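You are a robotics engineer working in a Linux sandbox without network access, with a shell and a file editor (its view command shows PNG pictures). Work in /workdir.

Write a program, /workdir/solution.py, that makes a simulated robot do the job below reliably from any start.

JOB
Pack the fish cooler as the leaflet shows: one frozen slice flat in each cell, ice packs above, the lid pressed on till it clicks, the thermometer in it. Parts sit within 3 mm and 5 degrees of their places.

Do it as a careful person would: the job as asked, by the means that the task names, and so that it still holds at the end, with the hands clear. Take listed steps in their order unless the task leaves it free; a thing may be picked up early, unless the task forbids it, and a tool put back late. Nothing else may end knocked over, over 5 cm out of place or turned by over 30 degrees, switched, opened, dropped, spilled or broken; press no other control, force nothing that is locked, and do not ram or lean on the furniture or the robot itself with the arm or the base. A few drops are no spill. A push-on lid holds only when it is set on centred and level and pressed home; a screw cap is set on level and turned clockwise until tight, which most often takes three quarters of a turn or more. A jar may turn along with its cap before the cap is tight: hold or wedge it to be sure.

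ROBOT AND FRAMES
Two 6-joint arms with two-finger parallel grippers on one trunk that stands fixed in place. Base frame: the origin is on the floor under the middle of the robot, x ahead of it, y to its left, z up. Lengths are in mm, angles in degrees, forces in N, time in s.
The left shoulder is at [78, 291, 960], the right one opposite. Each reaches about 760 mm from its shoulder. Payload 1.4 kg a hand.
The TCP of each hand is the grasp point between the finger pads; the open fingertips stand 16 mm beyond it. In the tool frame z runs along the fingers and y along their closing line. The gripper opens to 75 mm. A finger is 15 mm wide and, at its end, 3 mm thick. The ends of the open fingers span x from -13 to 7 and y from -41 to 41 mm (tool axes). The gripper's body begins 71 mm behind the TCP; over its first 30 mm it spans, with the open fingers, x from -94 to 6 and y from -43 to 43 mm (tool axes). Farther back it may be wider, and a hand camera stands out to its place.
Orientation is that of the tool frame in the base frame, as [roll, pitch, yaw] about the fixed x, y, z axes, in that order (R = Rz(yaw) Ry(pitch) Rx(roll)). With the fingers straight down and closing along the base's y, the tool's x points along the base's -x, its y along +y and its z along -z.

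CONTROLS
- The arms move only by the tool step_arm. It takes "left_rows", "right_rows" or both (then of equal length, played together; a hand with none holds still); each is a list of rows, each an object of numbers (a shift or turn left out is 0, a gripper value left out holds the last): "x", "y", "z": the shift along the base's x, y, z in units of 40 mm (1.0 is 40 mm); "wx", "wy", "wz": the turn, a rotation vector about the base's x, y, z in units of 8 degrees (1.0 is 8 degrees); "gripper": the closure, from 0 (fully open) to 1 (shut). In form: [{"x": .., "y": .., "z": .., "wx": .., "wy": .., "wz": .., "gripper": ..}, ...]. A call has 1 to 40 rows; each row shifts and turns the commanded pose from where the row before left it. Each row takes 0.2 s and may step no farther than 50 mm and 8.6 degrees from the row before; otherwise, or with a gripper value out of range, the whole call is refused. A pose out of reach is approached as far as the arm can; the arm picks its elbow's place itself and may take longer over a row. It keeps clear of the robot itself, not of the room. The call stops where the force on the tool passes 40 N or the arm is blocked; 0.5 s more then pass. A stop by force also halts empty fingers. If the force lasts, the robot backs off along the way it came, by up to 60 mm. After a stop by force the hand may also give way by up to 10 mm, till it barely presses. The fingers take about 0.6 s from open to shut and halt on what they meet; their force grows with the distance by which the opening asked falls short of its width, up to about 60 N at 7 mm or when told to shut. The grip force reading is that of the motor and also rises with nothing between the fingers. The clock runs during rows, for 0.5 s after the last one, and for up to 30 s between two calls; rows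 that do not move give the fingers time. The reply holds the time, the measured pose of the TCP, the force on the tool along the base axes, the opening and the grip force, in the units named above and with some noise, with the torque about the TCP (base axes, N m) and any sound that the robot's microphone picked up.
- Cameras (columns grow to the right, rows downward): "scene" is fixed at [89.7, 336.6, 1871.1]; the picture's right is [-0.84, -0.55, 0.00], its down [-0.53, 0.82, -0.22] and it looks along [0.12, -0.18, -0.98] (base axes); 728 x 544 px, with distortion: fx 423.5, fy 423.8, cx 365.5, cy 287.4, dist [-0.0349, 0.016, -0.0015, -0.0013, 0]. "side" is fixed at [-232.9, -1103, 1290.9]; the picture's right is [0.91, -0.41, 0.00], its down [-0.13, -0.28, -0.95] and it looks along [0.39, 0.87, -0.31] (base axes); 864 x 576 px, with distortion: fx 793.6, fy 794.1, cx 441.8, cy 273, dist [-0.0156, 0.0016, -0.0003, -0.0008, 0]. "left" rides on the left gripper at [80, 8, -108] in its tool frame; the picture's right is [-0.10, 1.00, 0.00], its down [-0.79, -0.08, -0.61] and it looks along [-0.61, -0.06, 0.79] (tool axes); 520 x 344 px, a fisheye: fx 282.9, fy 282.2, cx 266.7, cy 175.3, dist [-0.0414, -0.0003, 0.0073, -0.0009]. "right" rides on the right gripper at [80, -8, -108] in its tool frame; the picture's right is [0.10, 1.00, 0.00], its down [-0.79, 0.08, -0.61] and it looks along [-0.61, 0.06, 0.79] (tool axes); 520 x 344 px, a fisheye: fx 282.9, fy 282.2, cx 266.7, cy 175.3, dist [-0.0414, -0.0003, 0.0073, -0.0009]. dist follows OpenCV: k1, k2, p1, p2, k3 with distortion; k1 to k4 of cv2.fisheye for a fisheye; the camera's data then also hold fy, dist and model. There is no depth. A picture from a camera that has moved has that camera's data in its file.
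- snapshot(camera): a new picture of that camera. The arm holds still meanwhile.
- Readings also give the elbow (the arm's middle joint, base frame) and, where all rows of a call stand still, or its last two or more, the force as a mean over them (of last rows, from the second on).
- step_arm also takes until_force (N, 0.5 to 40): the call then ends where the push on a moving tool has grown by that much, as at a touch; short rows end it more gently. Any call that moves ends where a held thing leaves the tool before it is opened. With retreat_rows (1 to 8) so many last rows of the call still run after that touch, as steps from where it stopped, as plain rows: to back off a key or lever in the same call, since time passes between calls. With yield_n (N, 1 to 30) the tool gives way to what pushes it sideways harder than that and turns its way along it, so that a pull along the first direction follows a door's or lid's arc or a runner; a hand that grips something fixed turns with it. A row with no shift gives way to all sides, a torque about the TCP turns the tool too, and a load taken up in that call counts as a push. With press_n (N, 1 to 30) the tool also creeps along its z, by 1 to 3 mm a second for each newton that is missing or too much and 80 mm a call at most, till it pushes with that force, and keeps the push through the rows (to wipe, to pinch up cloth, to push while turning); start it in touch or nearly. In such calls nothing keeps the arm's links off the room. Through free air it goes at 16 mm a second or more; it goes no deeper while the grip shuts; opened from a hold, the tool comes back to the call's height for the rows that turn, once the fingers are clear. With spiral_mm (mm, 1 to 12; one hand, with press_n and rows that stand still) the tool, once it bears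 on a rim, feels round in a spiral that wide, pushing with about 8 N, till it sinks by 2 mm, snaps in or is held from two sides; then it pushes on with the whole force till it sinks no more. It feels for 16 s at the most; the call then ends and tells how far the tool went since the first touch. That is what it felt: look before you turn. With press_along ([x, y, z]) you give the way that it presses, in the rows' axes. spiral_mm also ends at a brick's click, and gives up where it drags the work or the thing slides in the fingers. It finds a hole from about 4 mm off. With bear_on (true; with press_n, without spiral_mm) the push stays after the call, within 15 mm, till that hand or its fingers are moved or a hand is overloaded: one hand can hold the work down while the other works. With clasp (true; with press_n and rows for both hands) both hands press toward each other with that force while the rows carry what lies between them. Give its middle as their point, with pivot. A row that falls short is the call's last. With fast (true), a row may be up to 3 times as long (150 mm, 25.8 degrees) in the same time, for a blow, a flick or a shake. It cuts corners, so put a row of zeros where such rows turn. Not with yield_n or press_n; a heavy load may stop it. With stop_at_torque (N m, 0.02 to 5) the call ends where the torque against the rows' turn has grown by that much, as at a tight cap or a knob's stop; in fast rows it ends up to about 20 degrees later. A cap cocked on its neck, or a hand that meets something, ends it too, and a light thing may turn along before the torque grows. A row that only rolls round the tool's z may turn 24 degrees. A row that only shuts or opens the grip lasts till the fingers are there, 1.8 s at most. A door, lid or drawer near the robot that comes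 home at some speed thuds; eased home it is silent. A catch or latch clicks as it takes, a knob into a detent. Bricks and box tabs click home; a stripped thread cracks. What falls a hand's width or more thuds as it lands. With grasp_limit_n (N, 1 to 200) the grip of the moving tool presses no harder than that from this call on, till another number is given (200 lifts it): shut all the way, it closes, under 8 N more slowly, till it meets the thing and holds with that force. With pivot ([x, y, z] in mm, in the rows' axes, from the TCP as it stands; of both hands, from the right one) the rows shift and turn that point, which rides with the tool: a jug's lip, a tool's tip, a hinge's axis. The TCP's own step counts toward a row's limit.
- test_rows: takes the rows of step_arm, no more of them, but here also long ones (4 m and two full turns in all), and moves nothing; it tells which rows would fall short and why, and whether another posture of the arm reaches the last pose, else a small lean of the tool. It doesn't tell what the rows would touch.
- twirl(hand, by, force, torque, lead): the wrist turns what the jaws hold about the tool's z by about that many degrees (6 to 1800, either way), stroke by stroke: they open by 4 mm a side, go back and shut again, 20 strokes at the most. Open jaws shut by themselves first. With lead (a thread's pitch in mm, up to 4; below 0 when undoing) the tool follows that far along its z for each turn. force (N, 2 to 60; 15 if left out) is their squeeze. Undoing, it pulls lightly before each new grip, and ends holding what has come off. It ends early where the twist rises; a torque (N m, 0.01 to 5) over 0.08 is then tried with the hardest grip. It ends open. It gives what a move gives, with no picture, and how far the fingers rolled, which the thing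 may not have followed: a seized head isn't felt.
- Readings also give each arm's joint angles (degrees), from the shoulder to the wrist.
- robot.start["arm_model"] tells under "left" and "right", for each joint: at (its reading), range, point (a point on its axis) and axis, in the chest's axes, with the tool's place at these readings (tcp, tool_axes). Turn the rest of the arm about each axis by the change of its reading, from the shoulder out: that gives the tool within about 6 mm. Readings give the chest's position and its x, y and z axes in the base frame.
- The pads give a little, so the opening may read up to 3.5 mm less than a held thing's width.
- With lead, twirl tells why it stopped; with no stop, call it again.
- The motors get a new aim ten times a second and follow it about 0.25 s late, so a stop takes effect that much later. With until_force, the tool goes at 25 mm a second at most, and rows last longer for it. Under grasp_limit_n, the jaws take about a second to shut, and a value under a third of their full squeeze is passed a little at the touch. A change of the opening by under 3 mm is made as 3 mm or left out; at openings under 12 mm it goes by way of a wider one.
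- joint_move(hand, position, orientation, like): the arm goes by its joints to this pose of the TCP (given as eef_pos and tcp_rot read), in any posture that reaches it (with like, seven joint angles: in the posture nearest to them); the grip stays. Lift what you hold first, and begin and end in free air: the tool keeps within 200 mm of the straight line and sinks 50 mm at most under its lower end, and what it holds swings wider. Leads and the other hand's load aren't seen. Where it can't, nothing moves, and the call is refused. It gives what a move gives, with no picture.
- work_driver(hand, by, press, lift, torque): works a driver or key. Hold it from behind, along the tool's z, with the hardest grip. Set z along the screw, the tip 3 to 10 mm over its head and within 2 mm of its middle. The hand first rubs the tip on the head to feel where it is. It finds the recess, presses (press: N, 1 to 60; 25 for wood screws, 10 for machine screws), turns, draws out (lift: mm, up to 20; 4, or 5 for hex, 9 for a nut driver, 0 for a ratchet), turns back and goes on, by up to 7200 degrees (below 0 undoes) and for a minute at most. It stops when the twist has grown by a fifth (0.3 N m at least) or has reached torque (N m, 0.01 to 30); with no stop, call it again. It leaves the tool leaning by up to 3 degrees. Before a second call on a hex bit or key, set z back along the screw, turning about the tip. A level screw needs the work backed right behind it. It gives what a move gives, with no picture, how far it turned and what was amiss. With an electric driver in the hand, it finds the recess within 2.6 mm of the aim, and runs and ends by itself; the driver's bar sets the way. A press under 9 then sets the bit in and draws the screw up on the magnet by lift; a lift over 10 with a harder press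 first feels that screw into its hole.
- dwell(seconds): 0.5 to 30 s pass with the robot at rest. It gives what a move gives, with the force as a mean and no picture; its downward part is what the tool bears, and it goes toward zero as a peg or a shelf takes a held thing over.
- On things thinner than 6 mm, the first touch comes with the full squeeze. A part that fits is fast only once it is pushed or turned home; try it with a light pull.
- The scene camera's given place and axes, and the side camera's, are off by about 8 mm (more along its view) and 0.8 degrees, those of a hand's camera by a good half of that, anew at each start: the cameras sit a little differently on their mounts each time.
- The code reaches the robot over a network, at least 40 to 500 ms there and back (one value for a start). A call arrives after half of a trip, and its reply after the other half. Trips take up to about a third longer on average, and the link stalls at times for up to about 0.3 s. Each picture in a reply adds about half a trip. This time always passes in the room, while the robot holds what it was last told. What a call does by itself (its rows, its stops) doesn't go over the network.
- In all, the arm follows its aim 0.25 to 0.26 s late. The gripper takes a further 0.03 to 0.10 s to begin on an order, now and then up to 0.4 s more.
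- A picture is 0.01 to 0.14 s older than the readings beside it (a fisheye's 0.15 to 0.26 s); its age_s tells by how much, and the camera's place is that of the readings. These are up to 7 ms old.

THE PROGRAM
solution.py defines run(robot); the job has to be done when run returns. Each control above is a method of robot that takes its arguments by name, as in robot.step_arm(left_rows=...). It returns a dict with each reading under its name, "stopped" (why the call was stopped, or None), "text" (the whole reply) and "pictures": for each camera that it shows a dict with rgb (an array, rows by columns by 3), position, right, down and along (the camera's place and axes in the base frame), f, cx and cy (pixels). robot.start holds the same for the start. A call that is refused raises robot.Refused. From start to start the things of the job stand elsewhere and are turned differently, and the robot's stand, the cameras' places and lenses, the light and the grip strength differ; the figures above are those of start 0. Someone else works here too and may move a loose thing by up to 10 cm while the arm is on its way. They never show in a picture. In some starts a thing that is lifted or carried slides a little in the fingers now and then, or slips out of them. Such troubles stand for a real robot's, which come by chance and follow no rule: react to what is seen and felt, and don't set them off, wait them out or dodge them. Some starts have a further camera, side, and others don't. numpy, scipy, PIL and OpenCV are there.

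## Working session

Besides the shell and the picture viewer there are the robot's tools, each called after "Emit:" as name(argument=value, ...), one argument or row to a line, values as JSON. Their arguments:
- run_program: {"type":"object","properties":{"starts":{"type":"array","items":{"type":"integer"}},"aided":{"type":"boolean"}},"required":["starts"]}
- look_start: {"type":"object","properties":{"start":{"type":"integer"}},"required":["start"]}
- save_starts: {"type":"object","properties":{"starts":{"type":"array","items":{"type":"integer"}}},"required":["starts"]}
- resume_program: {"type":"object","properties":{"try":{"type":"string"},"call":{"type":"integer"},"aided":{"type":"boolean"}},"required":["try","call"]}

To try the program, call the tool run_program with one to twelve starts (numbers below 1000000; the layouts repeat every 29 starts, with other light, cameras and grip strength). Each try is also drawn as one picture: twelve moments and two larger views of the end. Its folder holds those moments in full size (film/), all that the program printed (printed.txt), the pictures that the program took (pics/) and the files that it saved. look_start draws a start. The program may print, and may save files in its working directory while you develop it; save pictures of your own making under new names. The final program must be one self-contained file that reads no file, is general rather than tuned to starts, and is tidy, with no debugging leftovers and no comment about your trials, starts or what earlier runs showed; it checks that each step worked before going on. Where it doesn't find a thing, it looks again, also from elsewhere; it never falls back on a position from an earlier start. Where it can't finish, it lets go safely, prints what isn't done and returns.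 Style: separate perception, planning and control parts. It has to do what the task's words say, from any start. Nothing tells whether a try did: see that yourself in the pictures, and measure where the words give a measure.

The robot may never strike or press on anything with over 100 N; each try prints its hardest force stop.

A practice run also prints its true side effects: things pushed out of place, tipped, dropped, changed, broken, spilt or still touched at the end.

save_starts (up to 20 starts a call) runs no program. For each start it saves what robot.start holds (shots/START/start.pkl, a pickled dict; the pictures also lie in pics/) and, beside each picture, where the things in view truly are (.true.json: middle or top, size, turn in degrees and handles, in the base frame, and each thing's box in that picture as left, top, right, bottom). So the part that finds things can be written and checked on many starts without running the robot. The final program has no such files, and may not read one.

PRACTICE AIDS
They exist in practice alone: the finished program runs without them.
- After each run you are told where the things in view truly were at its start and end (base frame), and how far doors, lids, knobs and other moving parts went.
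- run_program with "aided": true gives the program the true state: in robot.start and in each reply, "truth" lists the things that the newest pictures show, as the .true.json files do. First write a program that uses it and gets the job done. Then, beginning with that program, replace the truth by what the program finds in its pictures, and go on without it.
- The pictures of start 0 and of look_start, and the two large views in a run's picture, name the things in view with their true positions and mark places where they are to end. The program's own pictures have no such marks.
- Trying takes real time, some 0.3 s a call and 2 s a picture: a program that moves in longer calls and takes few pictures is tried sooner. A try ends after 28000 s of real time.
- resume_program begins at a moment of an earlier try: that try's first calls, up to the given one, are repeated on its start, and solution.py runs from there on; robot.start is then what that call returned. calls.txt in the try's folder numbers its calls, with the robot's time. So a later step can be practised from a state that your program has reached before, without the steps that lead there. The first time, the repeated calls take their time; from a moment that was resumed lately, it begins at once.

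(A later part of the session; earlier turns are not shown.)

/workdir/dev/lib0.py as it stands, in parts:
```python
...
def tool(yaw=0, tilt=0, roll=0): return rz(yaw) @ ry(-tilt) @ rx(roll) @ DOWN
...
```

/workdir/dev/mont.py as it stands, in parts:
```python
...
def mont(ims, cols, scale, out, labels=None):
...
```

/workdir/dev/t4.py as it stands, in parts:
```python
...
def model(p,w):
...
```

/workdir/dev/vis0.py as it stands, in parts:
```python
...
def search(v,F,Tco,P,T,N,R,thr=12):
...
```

```bash
cd /workdir; python3 - <<'EOF'
import re
out={}
for l in open('runs/008_start0/probe.txt'):
    k,t=l.split('|'); y,z,yaw,tilt=map(int,k.split())
    m=re.search(r'row ([\d, ]+) \(',t); rows=[int(x) for x in m.group(1).split(',')] if m else []
    r=33
    while r-1 in rows: r-=1
    why=re.search(r'\(row \d+: (.{12})',t)
    out.setdefault((y,z),[]).append(f"{yaw}/{tilt}:{380-8*(r-3)}{'' if not why else 'B' if 'arm would' in why.group(1) else 'j'}")
for k,v in out.items(): print(k,' '.join(v))
EOF
python3 - <<'EOF'
import pickle
st=pickle.load(open('/workdir/shots/0/start.pkl','rb')); print(st['arm_model']); print(st.keys())
EOF
```

```text
(100, 765) 0/-20:164j 0/-10:164j 0/0:172j 0/10:276j 0/20:300j 0/35:316j 45/0:212j -45/0:212j -80/0:228j 80/0:252j
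(100, 830) 0/-20:180j 0/-10:172j 0/0:172j 0/10:180j 0/20:180j 0/35:196j 45/0:204j -45/0:204j -80/0:220j 80/0:252j
(100, 900) 0/-20:140j 0/-10:140j 0/0:140j 0/10:140 0/20:140 0/35:140 45/0:140 -45/0:140j -80/0:140j 80/0:252j
(390, 765) 0/-20:164j 0/-10:164j 0/0:180j 0/10:276j 0/20:300j 0/35:316j 45/0:212j -45/0:212j -80/0:228j 80/0:228j
(390, 830) 0/-20:180j 0/-10:172j 0/0:172j 0/10:180j 0/20:180j 0/35:244j 45/0:204j -45/0:204j -80/0:220j 80/0:220j
(390, 900) 0/-20:140j 0/-10:140j 0/0:140 0/10:140 0/20:148j 0/35:156j 45/0:180j -45/0:156j -80/0:180j 80/0:140
(480, 765) 0/-20:164j 0/-10:164j 0/0:172j 0/10:180j 0/20:196j 0/35:204j 45/0:140j -45/0:204j -80/0:228j 80/0:140
(480, 830) 0/-20:164j 0/-10:172j 0/0:172j 0/10:180j 0/20:180j 0/35:196j 45/0:140j -45/0:188j -80/0:228j 80/0:140
(480, 900) 0/-20:140j 0/-10:140j 0/0:140 0/10:140 0/20:140 0/35:140 45/0:140j -45/0:140 -80/0:228j 80/0:140
{'left': {'at': [25.81, 6.96, 0.0, 89.63, 83.14, 90.2, 25.79], 'range': [[-148.0, 173.0], [-88.0, 118.0], [0.0, 0.0], [2.0, 175.0], [-88.0, 88.0], [2.0, 178.0], [-118.0, 118.0]], 'point': [[60.0, 300.0, -40.9], [78.0, 291.3, 0.0], [78.0, 291.3, 0.0], [106.8, 277.3, 262.1], [332.1, 168.4, 293.5], [368.0, 151.0, 219.7], [332.6, 168.3, 184.2]], 'axis': [[0.0, 0.0, -1.0], [0.4354, 0.9002, 0.0], [0.0, 0.0, 0.0], [0.4354, 0.9002, 0.0], [0.4354, 0.9002, 0.0], [0.9002, -0.4354, 0.0048], [-0.0059, -0.0011, 1.0]], 'slides': [False, False, False, False, False, False, False], 'tcp': [289.4, 168.4, 53.0], 'tool_axes': [[-1.0, 0.0005, -0.0059], [0.0005, 1.0, 0.0011], [0.0059, 0.0011, -1.0]]}, 'right': {'at': [-28.13, 4.85, 0.0, 102.3, 72.63, 90.77, -28.02], 'range': [[-148.0, 173.0], [-88.0, 118.0], [0.0, 0.0], [2.0, 175.0], [-88.0, 88.0], [2.0, 178.0], [-118.0, 118.0]], 'point': [[60.0, -300.0, -40.9], [77.6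, -309.4, 0.0], [77.6, -309.4, 0.0], [97.3, -319.9, 263.1], [319.4, -438.7, 248.1], [354.5, -457.4, 174.3], [319.5, -439.3, 138.8]], 'axis': [[0.0, 0.0, 1.0], [0.4715, 0.8819, 0.0], [0.0, 0.0, 0.0], [0.4715, 0.8819, 0.0], [0.4715, 0.8819, 0.0], [-0.8819, 0.4715, -0.0038], [-0.003, -0.0137, -0.9999]], 'slides': [False, False, False, False, False, False, False], 'tcp': [275.1, -441.0, 8.0], 'tool_axes': [[-1.0, 0.002, 0.003], [0.002, 0.9999, -0.0137], [-0.003, -0.0137, -0.9999]]}}
dict_keys(['stopped', 'text', 'time_s', 'left_eef_pos', 'left_tcp_rot', 'left_force', 'left_ft_torque', 'left_grip_width', 'left_finger_force', 'left_joint angles', 'left_elbow', 'right_eef_pos', 'right_tcp_rot', 'right_force', 'right_ft_torque', 'right_grip_width', 'right_finger_force', 'right_joint angles', 'right_elbow', 'chest position', 'chest axes', 'pictures', 'arm_model'])
```

```bash
cd /workdir; python3 - <<'EOF'
import pickle,cv2,numpy as np,sys
sys.path.insert(0,'dev'); from mont import mont
L=pickle.load(open('runs/005_start0/log.pkl','rb'))
def crop(i,x0,y0,w,h,s): return cv2.resize(L[i]['pic']['rgb'][y0:y0+h,x0:x0+w,::-1].copy(),None,fx=s,fy=s,interpolation=cv2.INTER_CUBIC)
ims=[crop(13,215,85,110,90,5),crop(15,190,40,183,150,3),crop(9,420,150,100,82,5.5),crop(10,255,70,157,128,3.5),crop(10,135,80,157,128,3.5),crop(16,200,0,137,112,4)]
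mont(ims,3,1,'v/a.png')
EOF
```

```text
(no output)
```

View /workdir/v/a.png

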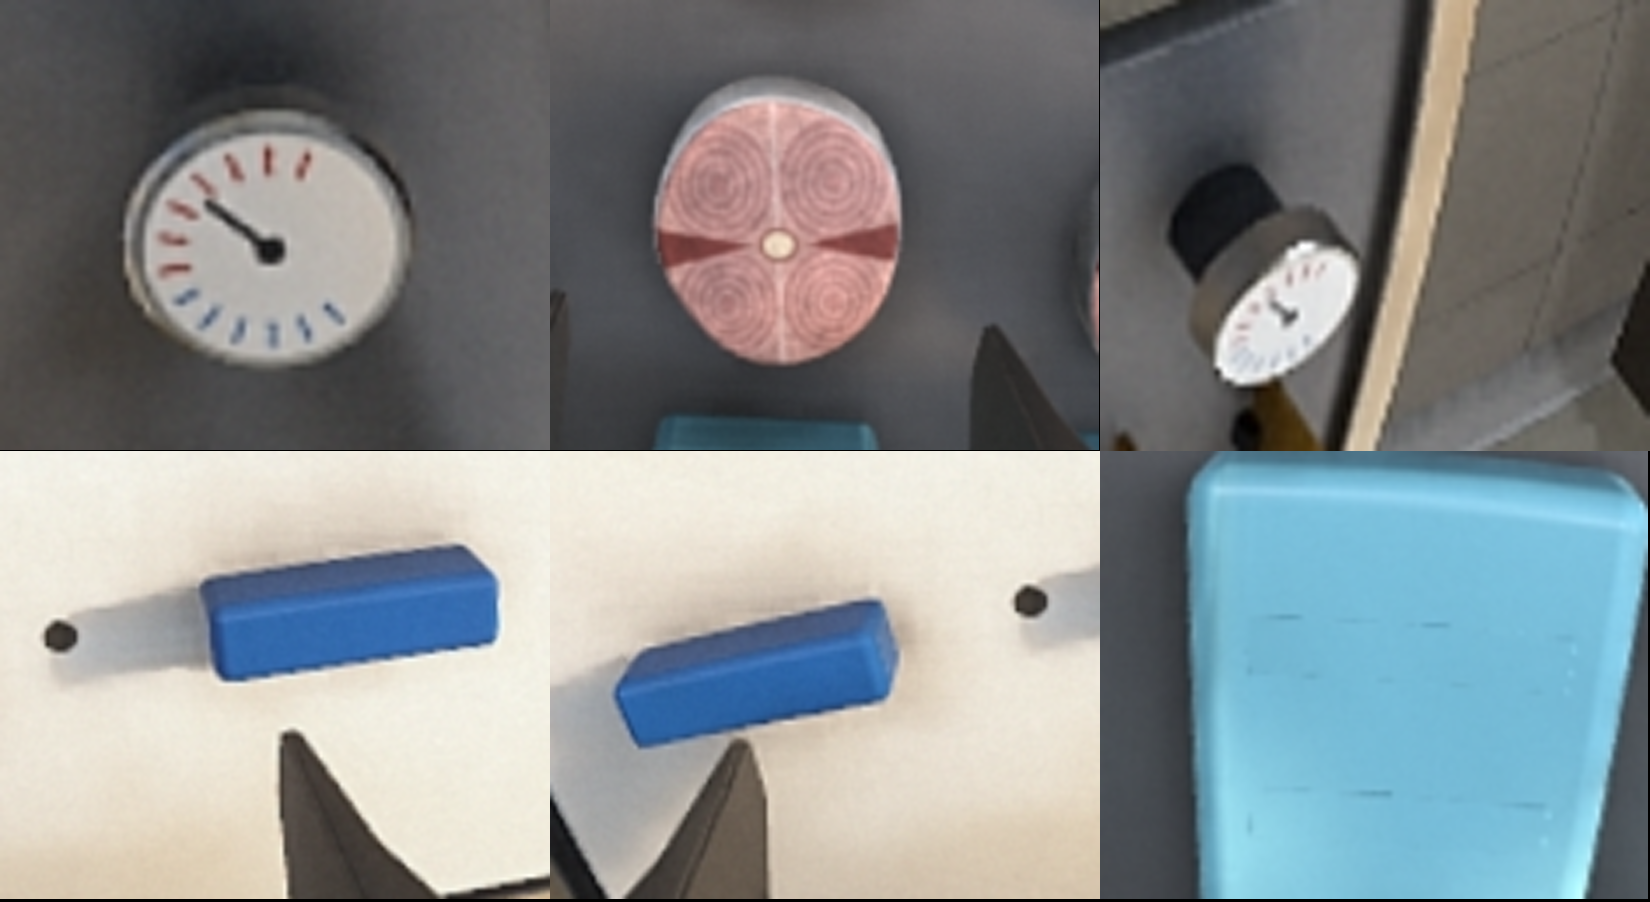

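```bash
mkdir -p /workdir/dev/src; cd /workdir/dev/src; cat > a_head.py <<'EOF'
"""Packs the fish cooler: dividers, slices, ice packs, lid and thermometer, in the leaflet's order.

Lengths are in mm and angles in degrees. Poses are 4 x 4 matrices. A part's own frame has its origin
in the middle of its underside, x along its length and z up.

Perception  finds the parts by their coloured outlines and fits their poses to the pictures.
Planning    models the arms and chooses the hand, the grasp and the way for each part.
Control     moves the arms, and checks each pick and each placing by sight and by touch.
"""
import math
from dataclasses import dataclass, field

import cv2
import numpy as np
from scipy.linalg import block_diag
from scipy.ndimage import map_coordinates
from scipy.spatial.transform import Rotation

TABLE = 740.0
TRAY = 744.0


# ======================================================================================================
# Geometry
# ======================================================================================================

def frame(rotation=None, position=(0, 0, 0)):
    pose = np.eye(4)
    if rotation is not None:
        pose[:3, :3] = rotation
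    pose[:3, 3] = position
    return pose


def shift(x=0.0, y=0.0, z=0.0):
    return frame(None, (x, y, z))


def turn(axis, angle):
    i, j = {"x": (1, 2), "y": (2, 0), "z": (0, 1)}[axis]
    pose = np.eye(4)
    pose[i, i] = pose[j, j] = math.cos(math.radians(angle))
    pose[j, i] = math.sin(math.radians(angle))
    pose[i, j] = -pose[j, i]
    return pose


def level(x, y, z, yaw):
    return shift(x, y, z) @ turn("z", yaw)


def inverse(pose):
    return frame(pose[:3, :3].T, -pose[:3, :3].T @ pose[:3, 3])


def apply(pose, points):
    return np.asarray(points) @ pose[:3, :3].T + pose[:3, 3]


def twist(vector):
    """The pose for three shifts and a rotation vector."""
    return frame(cv2.Rodrigues(np.radians(np.asarray(vector[3:6], float)))[0], vector[:3])


def untwist(pose):
    return np.r_[pose[:3, 3], Rotation.from_matrix(pose[:3, :3]).as_rotvec(degrees=True)]


def gap(start, end):
    """Shift and turn from one pose to another, along the axes that both are given in."""
    return untwist(frame(end[:3, :3] @ start[:3, :3].T, end[:3, 3] - start[:3, 3]))


def moved(pose, step):
    """The pose after a step as gap() gives it."""
    return frame(twist(step)[:3, :3] @ pose[:3, :3], pose[:3, 3] + step[:3])


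def yaw_of(pose):
    return math.degrees(math.atan2(pose[1, 0], pose[0, 0]))


def lean_of(pose):
    return math.degrees(math.acos(min(1.0, pose[2, 2])))


def levelled(pose, z=None):
    return level(pose[0, 3], pose[1, 3], pose[2, 3] if z is None else z, yaw_of(pose))


def apart(one, other):
    """Distance between two poses as seen from above."""
    return float(np.hypot(*(one[:2, 3] - other[:2, 3])))


def unit(vectors):
    return vectors / np.maximum(np.linalg.norm(vectors, axis=-1, keepdims=True), 1e-9)


def norm(vector):
    return float(np.linalg.norm(vector))


EOF
cat > b_perc.py <<'EOF'
# ======================================================================================================
# Perception
# ======================================================================================================

# Weights on red, green and blue that are high inside an outline of that colour and low around it.
COLOURS = {"blue": (-1, 0, 1), "liner": (1, 0, -1), "pink": (1, -2, 1), "cyan": (-1, 1, 0),
           "yellow": (.5, .5, -1), "white": (.33, .33, .33), "dark": (-.33, -.33, -.33)}


@dataclass
class Outline:
    """Points on the edges of a shape. Of an upright side, the top or the foot bounds what is seen."""
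    colour: str
    top: np.ndarray
    foot: np.ndarray
    tangent: np.ndarray
    rounding: float = 0.0
    vital: bool = True

    def normals(self):
        return np.cross(self.tangent, (0, 0, 1))

    def seen_from(self, eye):
        """The silhouette's points, and the directions that lead out of it."""
        facing = ((eye - self.top) * self.normals()).sum(1) > 0
        core = np.where(facing[:, None], self.foot, self.top)
        outward = unit(np.cross(self.tangent, eye - core))
        return core + self.rounding * outward, outward


def prism(colour, places, normals, foot, top, rounding=0.0, vital=True):
    places, normals = np.array(places, float), unit(np.array(normals, float))
    ones = np.ones(len(places))
    return Outline(colour, np.c_[places, ones * (top - rounding)], np.c_[places, ones * (foot + rounding)],
                   np.c_[-normals[:, 1], normals[:, 0], ones * 0], rounding, vital)


def box(colour, length, width, foot, top, rounding=0.0, corner=2.0, at=0.0, step=4.0, vital=True):
    half = np.array([length, width]) / 2 - rounding
    places, normals = [], []
    for axis in (0, 1):
        span = max(half[1 - axis] - corner, 0.5)
        for along in np.linspace(-span, span, max(4, int(2 * span / step))):
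            for sign in (-1, 1):
                places.append(np.roll([sign * half[axis], along], axis) + (at, 0))
                normals.append(np.roll([sign, 0], axis))
    return prism(colour, places, normals, foot, top, rounding, vital)


def oval(colour, length, width, height, count, vital=True):
    angles = np.linspace(0, 2 * np.pi, count, endpoint=False)
    ring = np.c_[np.cos(angles), np.sin(angles)]
    return prism(colour, ring * (length / 2, width / 2), ring * (width, length), height, height, vital=vital)


def finger_outline(opening):
    """The fingers as the hand's camera sees them, in the tool frame."""
    heights = np.array([13, 5, -5, -15, -25, -35, -45.])
    outer = np.c_[5.8 + 1.3 * (16 - heights) / 60, [2.8, 4.1, 5.7, 7.5, 11.6, 15.5, 19.4], heights]
    heights = np.array([15, 5, -5, -15, -25, -35.])
    inner = np.c_[[-3.4, -15.3, -24.2, -31.8, -39.8, -47.8], 1.9 * (16 - heights) / 50, heights]
    tip = np.array([[5.8, .5, 16], [5.8, 1.5, 16]])
    points, tangents = [], []
    for side in (1, -1):
        for chain, sense in ((outer, 1), (inner, -1), (tip, 1)):
            chain = (chain + (0, opening / 2, 0)) * (1, side, 1)
            for a, b in zip(chain, chain[1:]):
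                points += [a + share * (b - a) for share in (.125, .375, .625, .875)]
                tangents += [unit(b - a) * -sense * side] * 4
    return Outline("dark", np.array(points), np.array(points), np.array(tangents))


@dataclass(eq=False)
class Kind:
    name: str
    size: tuple
    outlines: list
    count: int = 1
    rests_on: float = TRAY

    def corners(self, grow=0.0):
        x, y, z = self.size[0] / 2 + grow, self.size[1] / 2 + grow, self.size[2]
        return np.array([(a, b, c) for c in (0, z) for a, b in ((-x, -y), (x, -y), (x, y), (-x, y))])


BASE = Kind("base", (252, 174, 62), [box("liner", 240, 162, 62, 62, corner=8)], rests_on=TABLE)
LONG = Kind("long divider", (226, 3, 24), [box("yellow", 226, 3, 0, 24)])
CROSS = Kind("cross divider", (148, 3, 42), [box("yellow", 148, 3, 0, 42)], count=2)
SLICE = Kind("slice", (62, 50, 18), [oval("pink", 62, 50, 18, 48)], count=6)
ICE = Kind("ice pack", (147, 56, 20), [box("cyan", 147, 56, 0, 20, rounding=4)], count=3)
LID = Kind("lid", (252, 174, 36), [box("blue", 56, 16, 16, 36, rounding=2, at=at, step=2.5) for at in (-55, 55)]
           + [oval("dark", 7, 7, 16, 12, vital=False)])
THERMOMETER = Kind("thermometer", (36, 36, 28), [oval("white", 32, 32, 28, 32), oval("dark", 4, 4, 28, 12, False)],
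                   rests_on=747.0)
KINDS = (BASE, LID, LONG, CROSS, ICE, SLICE, THERMOMETER)


class View:
    """A picture with its lens and the pose that it was taken from."""

    def __init__(self, picture, pose=None):
        self.rgb = picture["rgb"].astype(np.float32)
        self.focal = np.array([picture["f"], picture.get("fy", picture["f"])])
        self.centre = np.array([picture["cx"], picture["cy"]])
        self.dist = np.r_[picture.get("dist", []), np.zeros(5)]
        self.fisheye = picture.get("model") == "fisheye"
        self.pose = stated_pose(picture) if pose is None else pose
        self.clear = np.zeros(self.rgb.shape[:2], np.uint8)
        self.clear[3:-3, 3:-3] = 1
        self._channels = {}

    def project(self, points):
        """Pixels for points in the camera's own frame."""
        k = self.dist
        if self.fisheye:
            radius = np.hypot(points[..., 0], points[..., 1]) + 1e-9
            angle = np.minimum(np.arctan2(radius, points[..., 2]), 1.5)
            a2 = angle * angle
            bent = angle * (1 + a2 * (k[0] + a2 * (k[1] + a2 * (k[2] + a2 * k[3]))))
            return points[..., :2] * (bent / radius)[..., None] * self.focal + self.centre
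        depth = np.maximum(points[..., 2], 1.0)
        x, y = np.clip(points[..., 0] / depth, -2, 2), np.clip(points[..., 1] / depth, -2, 2)
        r2 = x * x + y * y
        gain = 1 + r2 * (k[0] + r2 * (k[1] + r2 * k[4]))
        return np.stack([x * gain + 2 * k[2] * x * y + k[3] * (r2 + 2 * x * x),
                         y * gain + k[2] * (r2 + 2 * y * y) + 2 * k[3] * x * y], -1) * self.focal + self.centre

    def pixels(self, points):
        return self.project(apply(inverse(self.pose), points))

    def cover(self, corners, margin=3):
        """Rules out what lies behind the convex body with these corners, given in the camera's frame."""
        corners = np.asarray(corners, float)
        shares = np.linspace(0, 1, 5)[:, None, None, None]
        cloud = (corners[None, :, None] * shares + corners[None, None] * (1 - shares)).reshape(-1, 3)
        hull = cv2.convexHull(np.round(self.project(cloud)).astype(np.int32))
        cv2.fillConvexPoly(self.clear, hull, 0)
        cv2.polylines(self.clear, [hull], True, 0, 2 * margin + 1)

    def cover_hand(self, mount, opening):
        finger = np.array([(6, 0, 16), (6, 3, 16), (-3, 0, 16), (7, 8, -15), (7.5, 24, -52), (-24, 0, -5),
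                           (-60, 0, -50), (7.5, 0, -60), (0, 24, -70)]) + (0, opening / 2, 0)
        body = [(x, y, z) for x in (-94, 8) for y in (-55, 55) for z in (-62, -100)]
        for corners in (finger, finger * (1, -1, 1), body):
            self.cover(apply(inverse(mount), corners), 2)

    def sample(self, image, pixels, order=1):
        return map_coordinates(image, [pixels[..., 1], pixels[..., 0]], order=order, cval=0)

    def is_clear(self, pixels):
        return self.sample(self.clear, pixels, 0) > 0

    def channel(self, colour):
        if colour not in self._channels:
            self._channels[colour] = self.rgb @ np.array(COLOURS[colour], np.float32)
        return self._channels[colour]

    def likeness(self, colour):
        """How much each pixel looks like that colour, whatever the light on it."""
        logs = np.log(self.rgb + 8)
        red, blue = logs[..., 0] - logs[..., 1], logs[..., 2] - logs[..., 1]
        if colour == "white":
            return logs.min(2) / 0.8
        if colour == "pink":
            return np.clip((red + .7 * blue - .05) / .1, 0, 1) * np.clip((blue + .2) / .1, 0, 1)
        if colour == "yellow":
            return np.clip((-blue - red - .1) / .3, 0, 1)
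        if colour == "cyan":
            return np.clip((-red - .7 * blue - .08) / .15, 0, 1) * np.clip((.4 - blue) / .15, 0, 1)
        deep_blue = np.clip((blue - red - .2) / .4, 0, 1) * np.clip((blue + .6 * red + .06) / .12, 0, 1)
        return deep_blue if colour == "blue" else -deep_blue


def stated_pose(picture):
    axes = np.array([picture["right"], picture["down"], picture["along"]]).T
    return frame(Rotation.from_matrix(axes).as_matrix(), picture["position"])


def detect(view, kind, area, cell, floor, most=8):
    """Likely level poses of a kind of part on that floor, best first, by matching its outline in plan."""
    outlines = [outline for outline in kind.outlines if outline.vital]
    places = np.vstack([outline.top[:, :2] + outline.rounding * outline.normals()[:, :2] for outline in outlines])
    normals = np.vstack([outline.normals() for outline in outlines])
    chosen = np.random.default_rng(0).permutation(len(places))[:64]
    places, bearings = places[chosen], np.degrees(np.arctan2(normals[chosen, 1], normals[chosen, 0]))
    pad = int(np.linalg.norm(places, axis=1).max() / cell) + 2
    x, y = np.meshgrid(np.arange(area[0] - pad * cell, area[1] + pad * cell, cell),
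                       np.arange(area[2] - pad * cell, area[3] + pad * cell, cell), indexing="ij")
    likeness = view.likeness(outlines[0].colour)
    planes = []
    for height in (outlines[0].top[0, 2], outlines[0].foot[0, 2]):
        pixels = view.pixels(np.stack([x, y, np.full_like(x, floor + height)], -1))
        plan = cv2.GaussianBlur(view.sample(likeness, pixels).astype(np.float32), (0, 0), 0.9)
        slope = np.stack(np.gradient(plan), -1)
        clear = cv2.erode(view.is_clear(pixels).astype(np.uint8), np.ones((3, 3))) > 0
        planes.append((unit(slope), np.clip(np.linalg.norm(slope, axis=-1) / .07 - .25, 0, 1), clear))
    responses = []
    for bearing in np.radians(np.arange(0, 360, 10)):
        normal = np.array([math.cos(bearing), math.sin(bearing)], np.float32)
        edges = []
        for direction, strength, clear in planes:
            agreement = np.clip(direction @ -normal, 0, 1) ** 2
            edge = strength * agreement * agreement * agreement
            edges.append(np.where(clear, np.maximum(edge, .7 * cv2.dilate(edge, np.ones((3, 3)))), np.float32(.35)))
        facing = (view.pose[0, 3] - x) * normal[0] + (view.pose[1, 3] - y) * normal[1] > 0
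        responses.append(np.where(facing, edges[1], edges[0]))
    rows, columns = x.shape[0] - 2 * pad, x.shape[1] - 2 * pad
    best, best_yaw = np.zeros((rows, columns), np.float32), np.zeros((rows, columns))
    for yaw in np.arange(0, 180, 2 if kind.size[0] > 100 else 10):
        offsets = np.round(places @ turn("z", yaw)[:2, :2].T / cell).astype(int) + pad
        score = np.zeros((rows, columns), np.float32)
        for (i, j), bearing in zip(offsets, np.round((bearings + yaw) / 10).astype(int) % 36):
            score += responses[bearing][i:i + rows, j:j + columns]
        best_yaw[score > best] = yaw
        best = np.maximum(best, score)
    best /= len(places)
    found = []
    while len(found) < most and best.max() > 0.5:
        i, j = np.unravel_index(best.argmax(), best.shape)
        found.append((float(best[i, j]), level(x[i + pad, j + pad], y[i + pad, j + pad], floor, best_yaw[i, j])))
        footprint = (apply(found[-1][1], kind.corners(15)[:4])[:, :2] - (area[0], area[2])) / cell
        cv2.fillConvexPoly(best, np.round(footprint[:, ::-1]).astype(np.int32), 0)
    return found


def trace(view, outline, pose, radius):
    """Looks across an outline, posed in the camera's frame, for the picture's edges.

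    Returns the outline's points, the edge pixels, their normals, which points are in view and which found one.
    """
    points, outward = outline.seen_from(inverse(pose)[:3, 3])
    pixels = view.project(apply(pose, points))
    along = unit(view.project(apply(pose, points + outline.tangent * .2)) - pixels)
    across = np.c_[-along[:, 1], along[:, 0]]
    across *= np.sign(((view.project(apply(pose, points + outward * .2)) - pixels) * across).sum(1))[:, None]
    steps = np.arange(-math.ceil(radius) - 1.5, math.ceil(radius) + 1.6, 0.5)
    line = pixels[:, None] + steps[None, :, None] * across[:, None]
    profile = sum(view.sample(view.channel(outline.colour), line + side * along[:, None]) for side in (-1, 0, 1)) / 3
    light = view.sample(view.channel("white"), line)
    clear = view.is_clear(line)
    fall = (profile[:, :-4] - profile[:, 4:]) * (clear[:, :-4] & clear[:, 4:])
    contrast = fall / (np.maximum(light[:, :-4], light[:, 4:]) + 30)
    steps = steps[2:-2]
    peak = (fall[:, 1:-1] >= fall[:, :-2]) & (fall[:, 1:-1] > fall[:, 2:]) & (contrast[:, 1:-1] > 0.05)
    merit = peak * fall[:, 1:-1] * np.exp(-.5 * (steps[1:-1] / radius) ** 2)
    rows, at = np.arange(len(points)), merit.argmax(1) + 1
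    before, here, after = fall[rows, at - 1], fall[rows, at], fall[rows, at + 1]
    offset = steps[at] + .25 * (before - after) / np.minimum(before - 2 * here + after, -1e-6)
    middle = len(steps) // 2 + 2
    in_view = clear[:, middle - 3] & clear[:, middle + 3]
    return points, pixels + offset[:, None] * across, across, in_view, in_view & (merit.max(1) > 0)


@dataclass
class Fit:
    values: np.ndarray
    covariance: np.ndarray
    surprise: float
    matched: np.ndarray
    in_view: np.ndarray
    total: np.ndarray

    def holds(self, index=0, least_seen=0.3, least_matched=0.65):
        """Whether enough of that shape is in view, and most of what is in view lies on edges."""
        return (self.in_view[index] >= least_seen * self.total[index]
                and self.matched[index] >= least_matched * self.in_view[index])


def fit(view, shapes, poses_for, mean, covariance, radius, start=None):
    """Fits values with a Gaussian prior so that the shapes, posed by poses_for(values), lie on the edges."""
    nudge, count = 1e-3, len(mean)
    values = np.array(mean if start is None else start, float)
    prior = np.linalg.inv(covariance)
    origins = [inverse(pose) for pose in poses_for(values)]
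    rates = np.zeros((len(shapes), 6, count))
    for j in range(count):
        for i, pose in enumerate(poses_for(values + nudge * np.eye(count)[j])):
            change = origins[i] @ pose
            rates[i, :, j] = np.r_[change[:3, 3], change[2, 1], change[0, 2], change[1, 0]] / nudge
    stages = 2 + int(2 * math.log2(radius / 1.5))
    for reach in list(np.geomspace(radius, 2, stages)) + [2]:
        traces = [[trace(view, outline, pose, reach) for outline in shape]
                  for shape, pose in zip(shapes, poses_for(values))]
        for scale in (reach / 1.5, reach / 2.5, reach / 4):
            information, pull = prior.copy(), prior @ (mean - values)
            tally = np.zeros((len(shapes), 3))
            for i, pose in enumerate(poses_for(values)):
                for outline, (points, edges, across, in_view, found) in zip(shapes[i], traces[i]):
                    seen = apply(pose, points)
                    pixels = view.project(seen)
                    miss = ((edges - pixels) * across).sum(1)
                    slope = ((view.project(seen[None] + .01 * pose[:3, :3].T[:, None]) - pixels) * across).sum(2).T / .01
                    jacobian = np.c_[slope, np.cross(points, slope)] @ rates[i]
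                    weight = found / (1 + (miss / scale) ** 2) ** 2 / max(scale * 1.4, .7) ** 2
                    information += jacobian.T @ (weight[:, None] * jacobian)
                    pull += jacobian.T @ (weight * miss)
                    if outline.vital:
                        tally[i] += (found & (abs(miss) < 0.9)).sum(), in_view.sum(), len(points)
            values = values + np.linalg.solve(information, pull)
    surprise = math.sqrt((values - mean) @ prior @ (values - mean))
    return Fit(values, np.linalg.inv(information), surprise, *tally.T)


def fit_part(view, kind, guess, spread, radius):
    """The pose of one part near a guess, and the fit. The spread is along and about the part's own axes."""
    near = inverse(view.pose) @ guess
    result = fit(view, [kind.outlines], lambda values: [near @ twist(values)], np.zeros(6),
                 np.diag(np.square(spread)), radius)
    return guess @ twist(result.values), result


def overlap(kind, pose, other_kind, other_pose, grow=0.0):
    """Whether the footprints of two parts meet."""
    shapes = [apply(p, k.corners(g)[:4])[:, :2].astype(np.float32)
              for k, p, g in ((kind, pose, grow), (other_kind, other_pose, 0))]
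    return cv2.intersectConvexConvex(*shapes)[0] > 0


EOF
cd ..; cat > build.sh <<'EOF'
#!/bin/bash
cd /workdir/dev; cat src/*.py > main.py
EOF
chmod +x build.sh; ./build.sh
cat > u1.py <<'EOF'
import pickle,json,time,sys
from main import *
np.set_printoptions(precision=1,suppress=True,linewidth=200)
def truth_of(T,kind):
    key={'slice':'slice','ice pack':'ice pack'}.get(kind.name,kind.name)
    out=[]
    for t in T:
        if key in t['name']:
            yaw=t['yaw']+(90 if kind in(SLICE,ICE) else 0)
            out.append(level(t['centre'][0],t['centre'][1],t['centre'][2]-kind.size[2]/2,yaw))
    return out
if __name__=='__main__':
  for s in range(int(sys.argv[1]),int(sys.argv[2])):
    st=pickle.load(open(f'../shots/{s}/start.pkl','rb')); T=json.load(open(f'../shots/{s}/pics/000_scene.true.json'))['things']
    v=View(st['pictures']['scene']); t0=time.time(); o=''
    for kind in KINDS:
        tr=truth_of(T,kind)
        c=detect(v,kind,(150,720,-450,750),3,kind.rests_on,kind.count+2)
        o+=f' |{kind.name[:3]}{len(tr)} '
        for sc,p in c:
            q,f=fit_part(v,kind,p,(4,4,3,.5,.5,30 if kind is SLICE else 3),3)
            d=min([apart(q,t) for t in tr]+[999])
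            o+=f'{"" if d<32 else "X"}{int(sc*100)}/{int(100*f.matched[0]/max(1,f.in_view[0]))} '
    print(s,f'{time.time()-t0:.0f}s',o)
EOF
python3 u1.py 0 14
```

```text
0 1s  |bas1  |lid1 92/54 X68/50  |lon1 94/100 X57/61 X56/63  |cro2 94/100 93/100 X91/95 X73/80  |ice3 90/100 88/100 X78/0 57/48 X51/59  |sli6 95/100 94/100 94/97 93/100 93/97 91/100 X53/14  |the1 97/100 X64/71 X64/71 
1 1s  |bas1 57/61  |lid1 95/50 X72/41  |lon1 95/100 X58/66 X57/67  |cro2 95/93 94/93 X92/91 X75/57  |ice3 93/100 X80/0 76/76 X55/55  |sli6 96/100 96/83 96/95 94/95 87/58 58/54  |the1 97/100 X71/56 X71/37 
2 1s  |bas1 89/50  |lid1 96/91 X77/41 X70/41  |lon1 87/95 X57/61 X56/67  |cro2 92/78 90/95 90/95 X65/77  |ice3 95/100 95/100 94/100 X77/0 X62/0  |sli6 97/95 95/68 72/58 66/22 63/10  |the1 97/96 X75/71 X74/59 
3 1s  |bas1 77/79  |lid1 94/54 X76/45 X59/66  |lon1 94/99 57/37 X57/32  |cro2 94/100 94/100 X91/50 X75/35  |ice3 94/100 94/100 X81/0 61/56 X57/51  |sli6 96/100 95/100 94/100 93/100 92/100 82/62 X50/0  |the1 98/93 X68/62 X67/53 
4 1s  |bas1 67/71  |lid1 94/91 X74/39 X69/41  |lon1 77/53 X55/50 X54/66  |cro2 88/95 87/93 X78/88 X60/71  |ice3 96/80 79/79 X77/0 X62/37 X55/48  |sli6 96/97 96/100 95/100 95/95 65/52  |the1 97/75 X72/46 X67/68 
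5 1s  |bas1 93/100  |lid1 95/91 X79/43 X79/42  |lon1 82/96 X56/61 X53/51  |cro2 X88/95 87/88 83/87 X70/85  |ice3 94/100 94/97 93/100 X71/0 X56/0  |sli6 95/93 94/89 94/97 93/87 93/89 92/85 X52/18 X52/39  |the1 98/75 X70/65 X69/46 
6 1s  |bas1 98/100  |lid1 94/69 X78/41 X73/29  |lon1 67/62  |cro2 75/93 74/56 X72/77 X59/65  |ice3 95/75 95/97 95/100 X65/0 X54/54  |sli6 96/100 96/100 96/100 96/100 95/97 95/97 X57/4  |the1 98/75 X70/68 X69/46 
7 1s  |bas1 97/100  |lid1 95/51 X81/82 X65/44  |lon1 85/73 X60/38  |cro2 96/100 X91/50 73/77 X70/23  |ice3 X88/84 X70/0 X50/0  |sli6 97/100 96/100 96/95 92/72 X65/58 65/20 X54/12 X53/2  |the1 97/100 X73/59 X71/50 
8 1s  |bas1 90/100  |lid1 94/48 X77/28 X71/43  |lon1 92/54 X57/34 X56/31  |cro2 91/92 X90/43 89/92 X74/36  |ice3 96/60 96/62 96/63 X79/0 X68/5  |sli6 98/93 97/100 97/95 96/97 96/97 90/79  |the1 98/28 X69/43 X68/53 
9 1s  |bas1 97/100  |lid1 X83/86 X67/35 X59/41  |lon1 X54/33  |cro2 86/97  |ice3 97/100 67/72 X57/60  |sli6 97/100 96/100 96/100 88/81 79/81 79/54  |the1 X71/71 X68/40 X68/53 
10 1s  |bas1 64/65  |lid1 96/50 X86/58 X65/34  |lon1 96/98 57/38 X57/35  |cro2 94/100 94/100 X92/55 X79/42  |ice3 94/73 X81/0 X50/0  |sli6 97/100 96/100 96/100 96/97 95/100 72/64  |the1 98/100 X70/56 X67/43 
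11 1s  |bas1 97/100  |lid1 95/59 X82/43 X79/59  |lon1 88/93 54/18 X50/45  |cro2 X91/53 75/80 75/80 X70/45  |ice3 96/100 96/100 96/100 X63/0 X56/53  |sli6 97/100 96/95 96/89 96/97 96/100 94/97 X53/6  |the1 97/100 X68/62 X68/65 
12 1s  |bas1 96/100  |lid1 95/63 X80/42 X65/64  |lon1 84/91 X50/11  |cro2 X91/95 70/77 70/75 X52/48  |ice3 96/100 96/100 95/100 X66/0 X56/54  |sli6 96/100 96/100 96/100 96/100 95/100 94/97  |the1 96/93 X68/43 X68/56 
13 1s  |bas1 92/100  |lid1 95/91 X78/43 X75/44  |lon1 85/96  |cro2 X88/95 68/72 67/58 X67/78  |ice3 94/100 94/96 93/100 X62/0 X55/53  |sli6 94/79 94/100 93/70 89/72 X56/31  |the1 97/59 X77/62 X74/71 
```

```bash
cd /workdir/dev/src; cat > c_kin.py <<'EOF'
# ======================================================================================================
# Planning
# ======================================================================================================

SIDES = {"left": 1, "right": -1}
DOWN = turn("y", 180)
UPPER_ARM, FOREARM, WRIST, HAND, TCP_OFFSET = 264.0, 252.2, 73.8, 166.6, 44.0
# Azimuth, shoulder, elbow bend, wrist pitch, wrist lean and roll, a little inside their stops.
JOINT_RANGE = np.array([(-140, 140), (-80, 110), (14, 156), (-70, 98), (-80, 80), (-113, 113)])


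def forward(hand, q):
    return (shift(60, 300 * SIDES[hand], 960) @ turn("z", q[0]) @ shift(20) @ turn("y", q[1]) @ shift(z=UPPER_ARM)
            @ turn("y", q[2]) @ shift(z=FOREARM) @ turn("y", q[3]) @ shift(z=WRIST)
            @ turn("x", q[4]) @ turn("z", q[5]) @ shift(TCP_OFFSET, 0, HAND))


def joints_for(hand, tool):
    """Joint angles for a tool pose; beyond the arm's reach the elbow comes out straight."""
    x, y, z = tool[:3, 3] - TCP_OFFSET * tool[:3, 0] - HAND * tool[:3, 2] - (60, 300 * SIDES[hand], 960)
    azimuth = math.atan2(y, x)
    axes = turn("z", -math.degrees(azimuth)) @ tool
    pitch = math.atan2(axes[0, 2], axes[2, 2]) % (2 * math.pi)
    out, up = math.hypot(x, y) - 20 - WRIST * math.sin(pitch), z - WRIST * math.cos(pitch)
    bend = math.acos(max(-1, min(1, (out ** 2 + up ** 2 - UPPER_ARM ** 2 - FOREARM ** 2) / (2 * UPPER_ARM * FOREARM))))
    shoulder = math.atan2(out, up) - math.atan2(FOREARM * math.sin(bend), UPPER_ARM + FOREARM * math.cos(bend))
    return np.degrees([azimuth, shoulder, bend, pitch - shoulder - bend,
                       -math.asin(max(-1, min(1, axes[1, 2]))), math.atan2(axes[1, 0], axes[1, 1])])


def weight_torques(q):
    """Torques (N m) that the arm's own weight puts on shoulder, elbow and wrist."""
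    upper, fore, wrist = np.sin(np.radians(np.cumsum(q[1:4])))
    at_wrist = wrist * (1.1 * WRIST + .7 * .3 * HAND)
    at_elbow = at_wrist + fore * FOREARM * 2.0
    return np.array([at_elbow + upper * UPPER_ARM * 3.15, at_elbow, at_wrist]) * 9.8e-3


class ArmModel:
    """Where a hand and its camera truly are, given the readings.

    Its values: six joint offsets, three joints' sag per N m, the camera's seat, and a shift of the whole arm.
    """
    SPREAD = np.array([1.5, 2.5, 2.5, 3, 2, 3.5, .08, .08, .15, 4, 4, 4, .45, .45, .45, 6, 6, 6])

    def __init__(self, hand, stated_mount):
        self.hand = hand
        self.stated_mount = stated_mount
        self.values = np.r_[np.zeros(6), .17, .16, .3, np.zeros(9)]

    def mount(self, values=None):
        return self.stated_mount @ twist((self.values if values is None else values)[9:15])

    @staticmethod
    def _deflection(q, values):
        return values[:6] + np.r_[0, values[6:9] * weight_torques(q), 0, 0]

    def true_pose(self, reading, values=None):
        values = self.values if values is None else values
        q = joints_for(self.hand, reading)
        return shift(*values[15:18]) @ forward(self.hand, q + self._deflection(q, values))

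    def _joints(self, tool):
        true = joints_for(self.hand, shift(*-self.values[15:18]) @ tool)
        first = true - self._deflection(true, self.values)
        return true, true - self._deflection(first, self.values)

    def reading_for(self, tool):
        return forward(self.hand, self._joints(tool)[1])

    def leeway(self, tool):
        """Degrees left to the nearest joint stop at this pose; below zero where it cannot be had."""
        true, read = self._joints(tool)
        leeway = min((read - JOINT_RANGE[:, 0]).min(), (JOINT_RANGE[:, 1] - read).min(), true[2] - JOINT_RANGE[2, 0])
        return leeway if leeway < 0 or clears_trunk(forward(self.hand, read)) else -1.0


def clears_trunk(tool):
    """Whether fingers, gripper and camera keep off the platform that the arms stand on."""
    balls = np.array([(80, 0, -108, 28), (0, 40, 10, 10), (0, -40, 10, 10), (0, 52, -60, 14), (0, -52, -60, 14),
                      (-85, 40, -80, 14), (-85, -40, -80, 14)], float)
    x, y, z = apply(tool, balls[:, :3]).T
    return bool(np.all((x - balls[:, 3] > 166) | (z - balls[:, 3] > 848) | (abs(y) - balls[:, 3] > 436)))


class Calibration:
    """Refines an arm's model, and the places of some landmarks, picture by picture."""
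    JITTER = np.array([.5, .5, .5, .15, .15, .15])

    def __init__(self, model, landmarks):
        self.model, self.landmarks = model, landmarks
        self.size = len(model.values)
        self.values = np.r_[model.values, np.zeros(3 * len(landmarks))]
        spreads = [(2.5, 2.5, 12 if part.kind is SLICE else 2) for part in landmarks]
        self.covariance = np.diag(np.r_[model.SPREAD, np.ravel(spreads)] ** 2)
        self.pictures = 0

    def landmark(self, index, values=None):
        x, y, yaw = (self.values if values is None else values)[self.size + 3 * index:][:3]
        return self.landmarks[index].pose @ level(x, y, 0, yaw)

    def _fit(self, view, shapes, poses_for, radius, tries):
        mean, covariance = np.r_[self.values, np.zeros(6)], block_diag(self.covariance, np.diag(self.JITTER ** 2))
        starts = [mean] + list(np.random.default_rng(0).multivariate_normal(mean, covariance, tries - 1))
        fits = [fit(view, shapes, poses_for, mean, covariance, radius, start) for start in starts]
        return max(fits, key=lambda result: result.matched.sum())

    def _keep(self, result):
        self.values, self.covariance = result.values[:-6], result.covariance[:-6, :-6]
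        self.model.values = self.values[:self.size]

    def add_fingers(self, picture, opening):
        def poses_for(values):
            return [inverse(self.model.mount(values)) @ twist(values[-6:])]
        result = self._fit(View(picture), [[finger_outline(opening)]], poses_for, 12, 4)
        if result.holds(least_matched=.5) and result.surprise < 6:
            self._keep(result)

    def add(self, picture, opening):
        """Takes in one picture from the hand's camera; tells whether it showed the landmarks."""
        self.add_fingers(picture, opening)
        reading = stated_pose(picture) @ inverse(self.model.stated_mount)

        def camera(values):
            return self.model.true_pose(reading, values) @ twist(values[-6:]) @ self.model.mount(values)

        view = View(picture, camera(np.r_[self.values, np.zeros(6)]))
        view.cover_hand(self.model.mount(), opening)
        chosen = [i for i, part in enumerate(self.landmarks)
                  if view.is_clear(view.pixels(apply(self.landmark(i), part.kind.outlines[0].top))).mean() > .3]
        for final in (False, True):
            if not chosen:
                return False

            def poses_for(values):
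                seen_from = inverse(camera(values))
                return [seen_from @ self.landmark(i, values) for i in chosen]

            shapes = [self.landmarks[i].kind.outlines for i in chosen]
            result = self._fit(view, shapes, poses_for, 14, 24 if self.pictures == 0 else 6 if self.pictures < 3 else 3)
            sound = [i for n, i in enumerate(chosen) if result.holds(n, .25)]
            if final or sound == chosen:
                break
            chosen = sound
        if sound != chosen or result.matched.sum() < 70 or result.surprise > 9:
            return False
        self._keep(result)
        self.pictures += 1
        return True


@dataclass(eq=False)
class Part:
    kind: Kind
    pose: np.ndarray


def survey(view, area, cell, known=()):
    """The parts that a picture shows lying about, apart from those already known."""
    parts = list(known)
    for kind in KINDS:
        lacking = kind.count - sum(part.kind is kind for part in parts)
        for score, pose in detect(view, kind, area, cell, kind.rests_on, kind.count + 4) if lacking else []:
            taken = any(overlap(kind, pose, part.kind, part.pose, -min(kind.size[1] / 2 - 1, 8)) for part in parts)
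            if lacking and not taken and score > (.82 if kind in (LID, THERMOMETER) else .62):
                pose, _ = fit_part(view, kind, pose, (3, 3, 1, .1, .1, 20 if kind is SLICE else 2), 3)
                parts.append(Part(kind, levelled(pose, kind.rests_on)))
                lacking -= 1
    return parts[len(known):]


EOF
cd ..; ./build.sh
cat > u2.py <<'EOF'
from u1 import *
import main
def reading(r,h): return frame(Rotation.from_euler('xyz',r[h+'_tcp_rot'],degrees=True).as_matrix(),r[h+'_eef_pos'])
def calib(s,h,verbose=True):
    log=pickle.load(open(f'../runs/006_start{s}/log.pkl','rb')); st=pickle.load(open(f'../runs/006_start{s}/start.pkl','rb'))
    parts=survey(View(log[33]['pic']),(150,720,-450,750),3)
    m=ArmModel(h,inverse(reading(st,h))@stated_pose(st['pictures'][h]))
    c=Calibration(m,[p for p in parts if p.kind in (BASE,LID,ICE,SLICE)]); ok=''; t0=time.time()
    es=[e for e in log if e['tag']=='cal' and e['cam']==h]
    for e in es: ok+='+' if c.add(e['pic'],e['read'][h+'_grip_width']) else '-'
    if verbose:
        print(s,h,len(parts),ok,f'{time.time()-t0:.0f}s',m.values*np.r_[[1]*6,[10]*3,[1]*9])
        print('    ',' '.join(f'{p.kind.name[0]}{(lambda t:np.r_[c.landmark(i)[:2,3]-t[:2,3],(yaw_of(c.landmark(i))-yaw_of(t)+90)%180-90])(min(truth_of(st["truth"],p.kind),key=lambda t:apart(t,p.pose)))}' for i,p in enumerate(c.landmarks[:7])))
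    return m,c,es,log,st
if __name__=='__main__':
    for s in (0,15,23,25):
        for h in SIDES: calib(s,h)
EOF
python3 u2.py
```

```text
0 left 12 ++++++-++++++++++ 9s [  0.6  -1.4   0.5   1.6  -0.6   5.8   1.    1.8   4.5  -1.1  -6.   -1.2   0.3   0.8   0.2  11.8 -19.2   1.4]
     b[  1.2 -10.4   0.5] i[  5.2 -14.2   0.7] i[  6.2 -16.1   0.7] i[  7.5 -19.1   0.7] s[  3.2 -16.3  -0.7] s[  1.  -14.7   1.7] s[  4.6 -19.7   1.8]
0 right 12 ++++++++ 4s [ -0.2  -0.7  -0.7   0.8   1.4  -1.8   1.1   0.7   1.   -0.6   1.3  -6.6  -0.4   0.7   0.2   2.3 -12.1   0.5]
     b[  3.2 -13.3   0.2] i[  5.5 -15.    0.4] i[  5.6 -15.8   0.3] i[  5.7 -16.4   0.7] s[  3.4 -16.7   3.7] s[  1.3 -15.1   0.5] s[  4.2 -18.9   1.3]
15 left 15 +++++++++++++++++ 15s [ -0.1  -2.2  -0.6  -4.3   0.2  -4.7   1.5   1.6   3.9   0.8  -1.9  -3.9   0.1   0.3   0.  -21.3   8.5  -1.2]
     b[-3.6  3.3 -0.5] l[-2.1 -4.3 -0.2] i[-3.  -3.7 -0.4] i[-2.7 -1.2 -0.4] i[-2.6  0.5 -0.4] s[-4.1 -1.  -2.7] s[-4.7  2.  -0.1]
15 right 15 ++++++++ 6s [ 0.  -0.5 -0.5  2.6  2.1  1.1  1.   0.9  1.1 -2.   5.8 -5.1 -0.5  0.7 -0.1  1.5  2.2  0.7]
     b[-4.9  1.2 -0.4] l[-2.1 -4.3 -0.2] i[-3.5 -2.3 -0.1] i[-3.5 -1.  -0.1] i[-3.4  0.2 -0.2] s[-4.9  2.   2.7] s[-5.7  0.8  1.2]
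23 left 13 +++++++++++++++++ 8s [-0.6 -2.1 -0.4 -2.6 -0.8  0.2  1.3  1.6  4.6 -3.   1.1 -5.   0.1  0.2 -0.1 -8.7  6.5 -2.1]
     b[ 0.7  4.9 -0.5] i[ 0.8 -0.4 -0.6] i[ 1.1 -3.  -0.4] i[ 1.4  1.4 -0.5] s[-2.3  0.7 -3.1] s[-2.   3.1 -0. ] s[-1.1  2.4 -2.9]
23 right 13 ++++++++ 4s [ 0.1 -0.9  0.1 -1.6  1.3  2.2  0.9  1.3  1.9  0.9  1.1 -0.8  0.2  0.5  0.5 -6.2  1.3  4.7]
     b[-0.4  2.3 -0.2] i[ 0.9  0.6 -0.3] i[ 1.3 -0.6 -0.3] i[ 1.3  1.7 -0.2] s[-1.9  0.8  2.5] s[-2.4  0.9  0.3] s[-1.2  1.2 -3.8]
25 left 15 +++++++++++-+++++ 14s [  0.1  -2.    0.1  -2.   -1.   -2.6   1.1   1.5   4.1  -1.9  -2.7  -0.1  -0.3   0.3  -0.6 -11.9   9.5  -0.4]
     b[-5.1 11.3  0. ] l[-4.3  6.  -1.7] i[-1.2  7.5  0.2] i[-0.4  5.2  0.3] i[-2.1  9.2  0.3] s[-4.6  8.5  3.1] s[-3.   7.7  0.3]
25 right 15 ++++++++ 7s [-0.2 -1.5  0.2 -1.2 -0.8  0.4  1.2  1.3  1.3  0.4  5.4 -4.2 -0.6  0.2 -0.3 -6.7  4.   2.1]
     b[-6.6  8.9  0.2] l[-4.3  6.  -1.7] i[-1.9  8.2  0.6] i[-1.3  7.2  0.6] i[-2.7  9.1  0.6] s[-5.1  5.9 -2.6] s[-2.6  7.8 -2. ]
```

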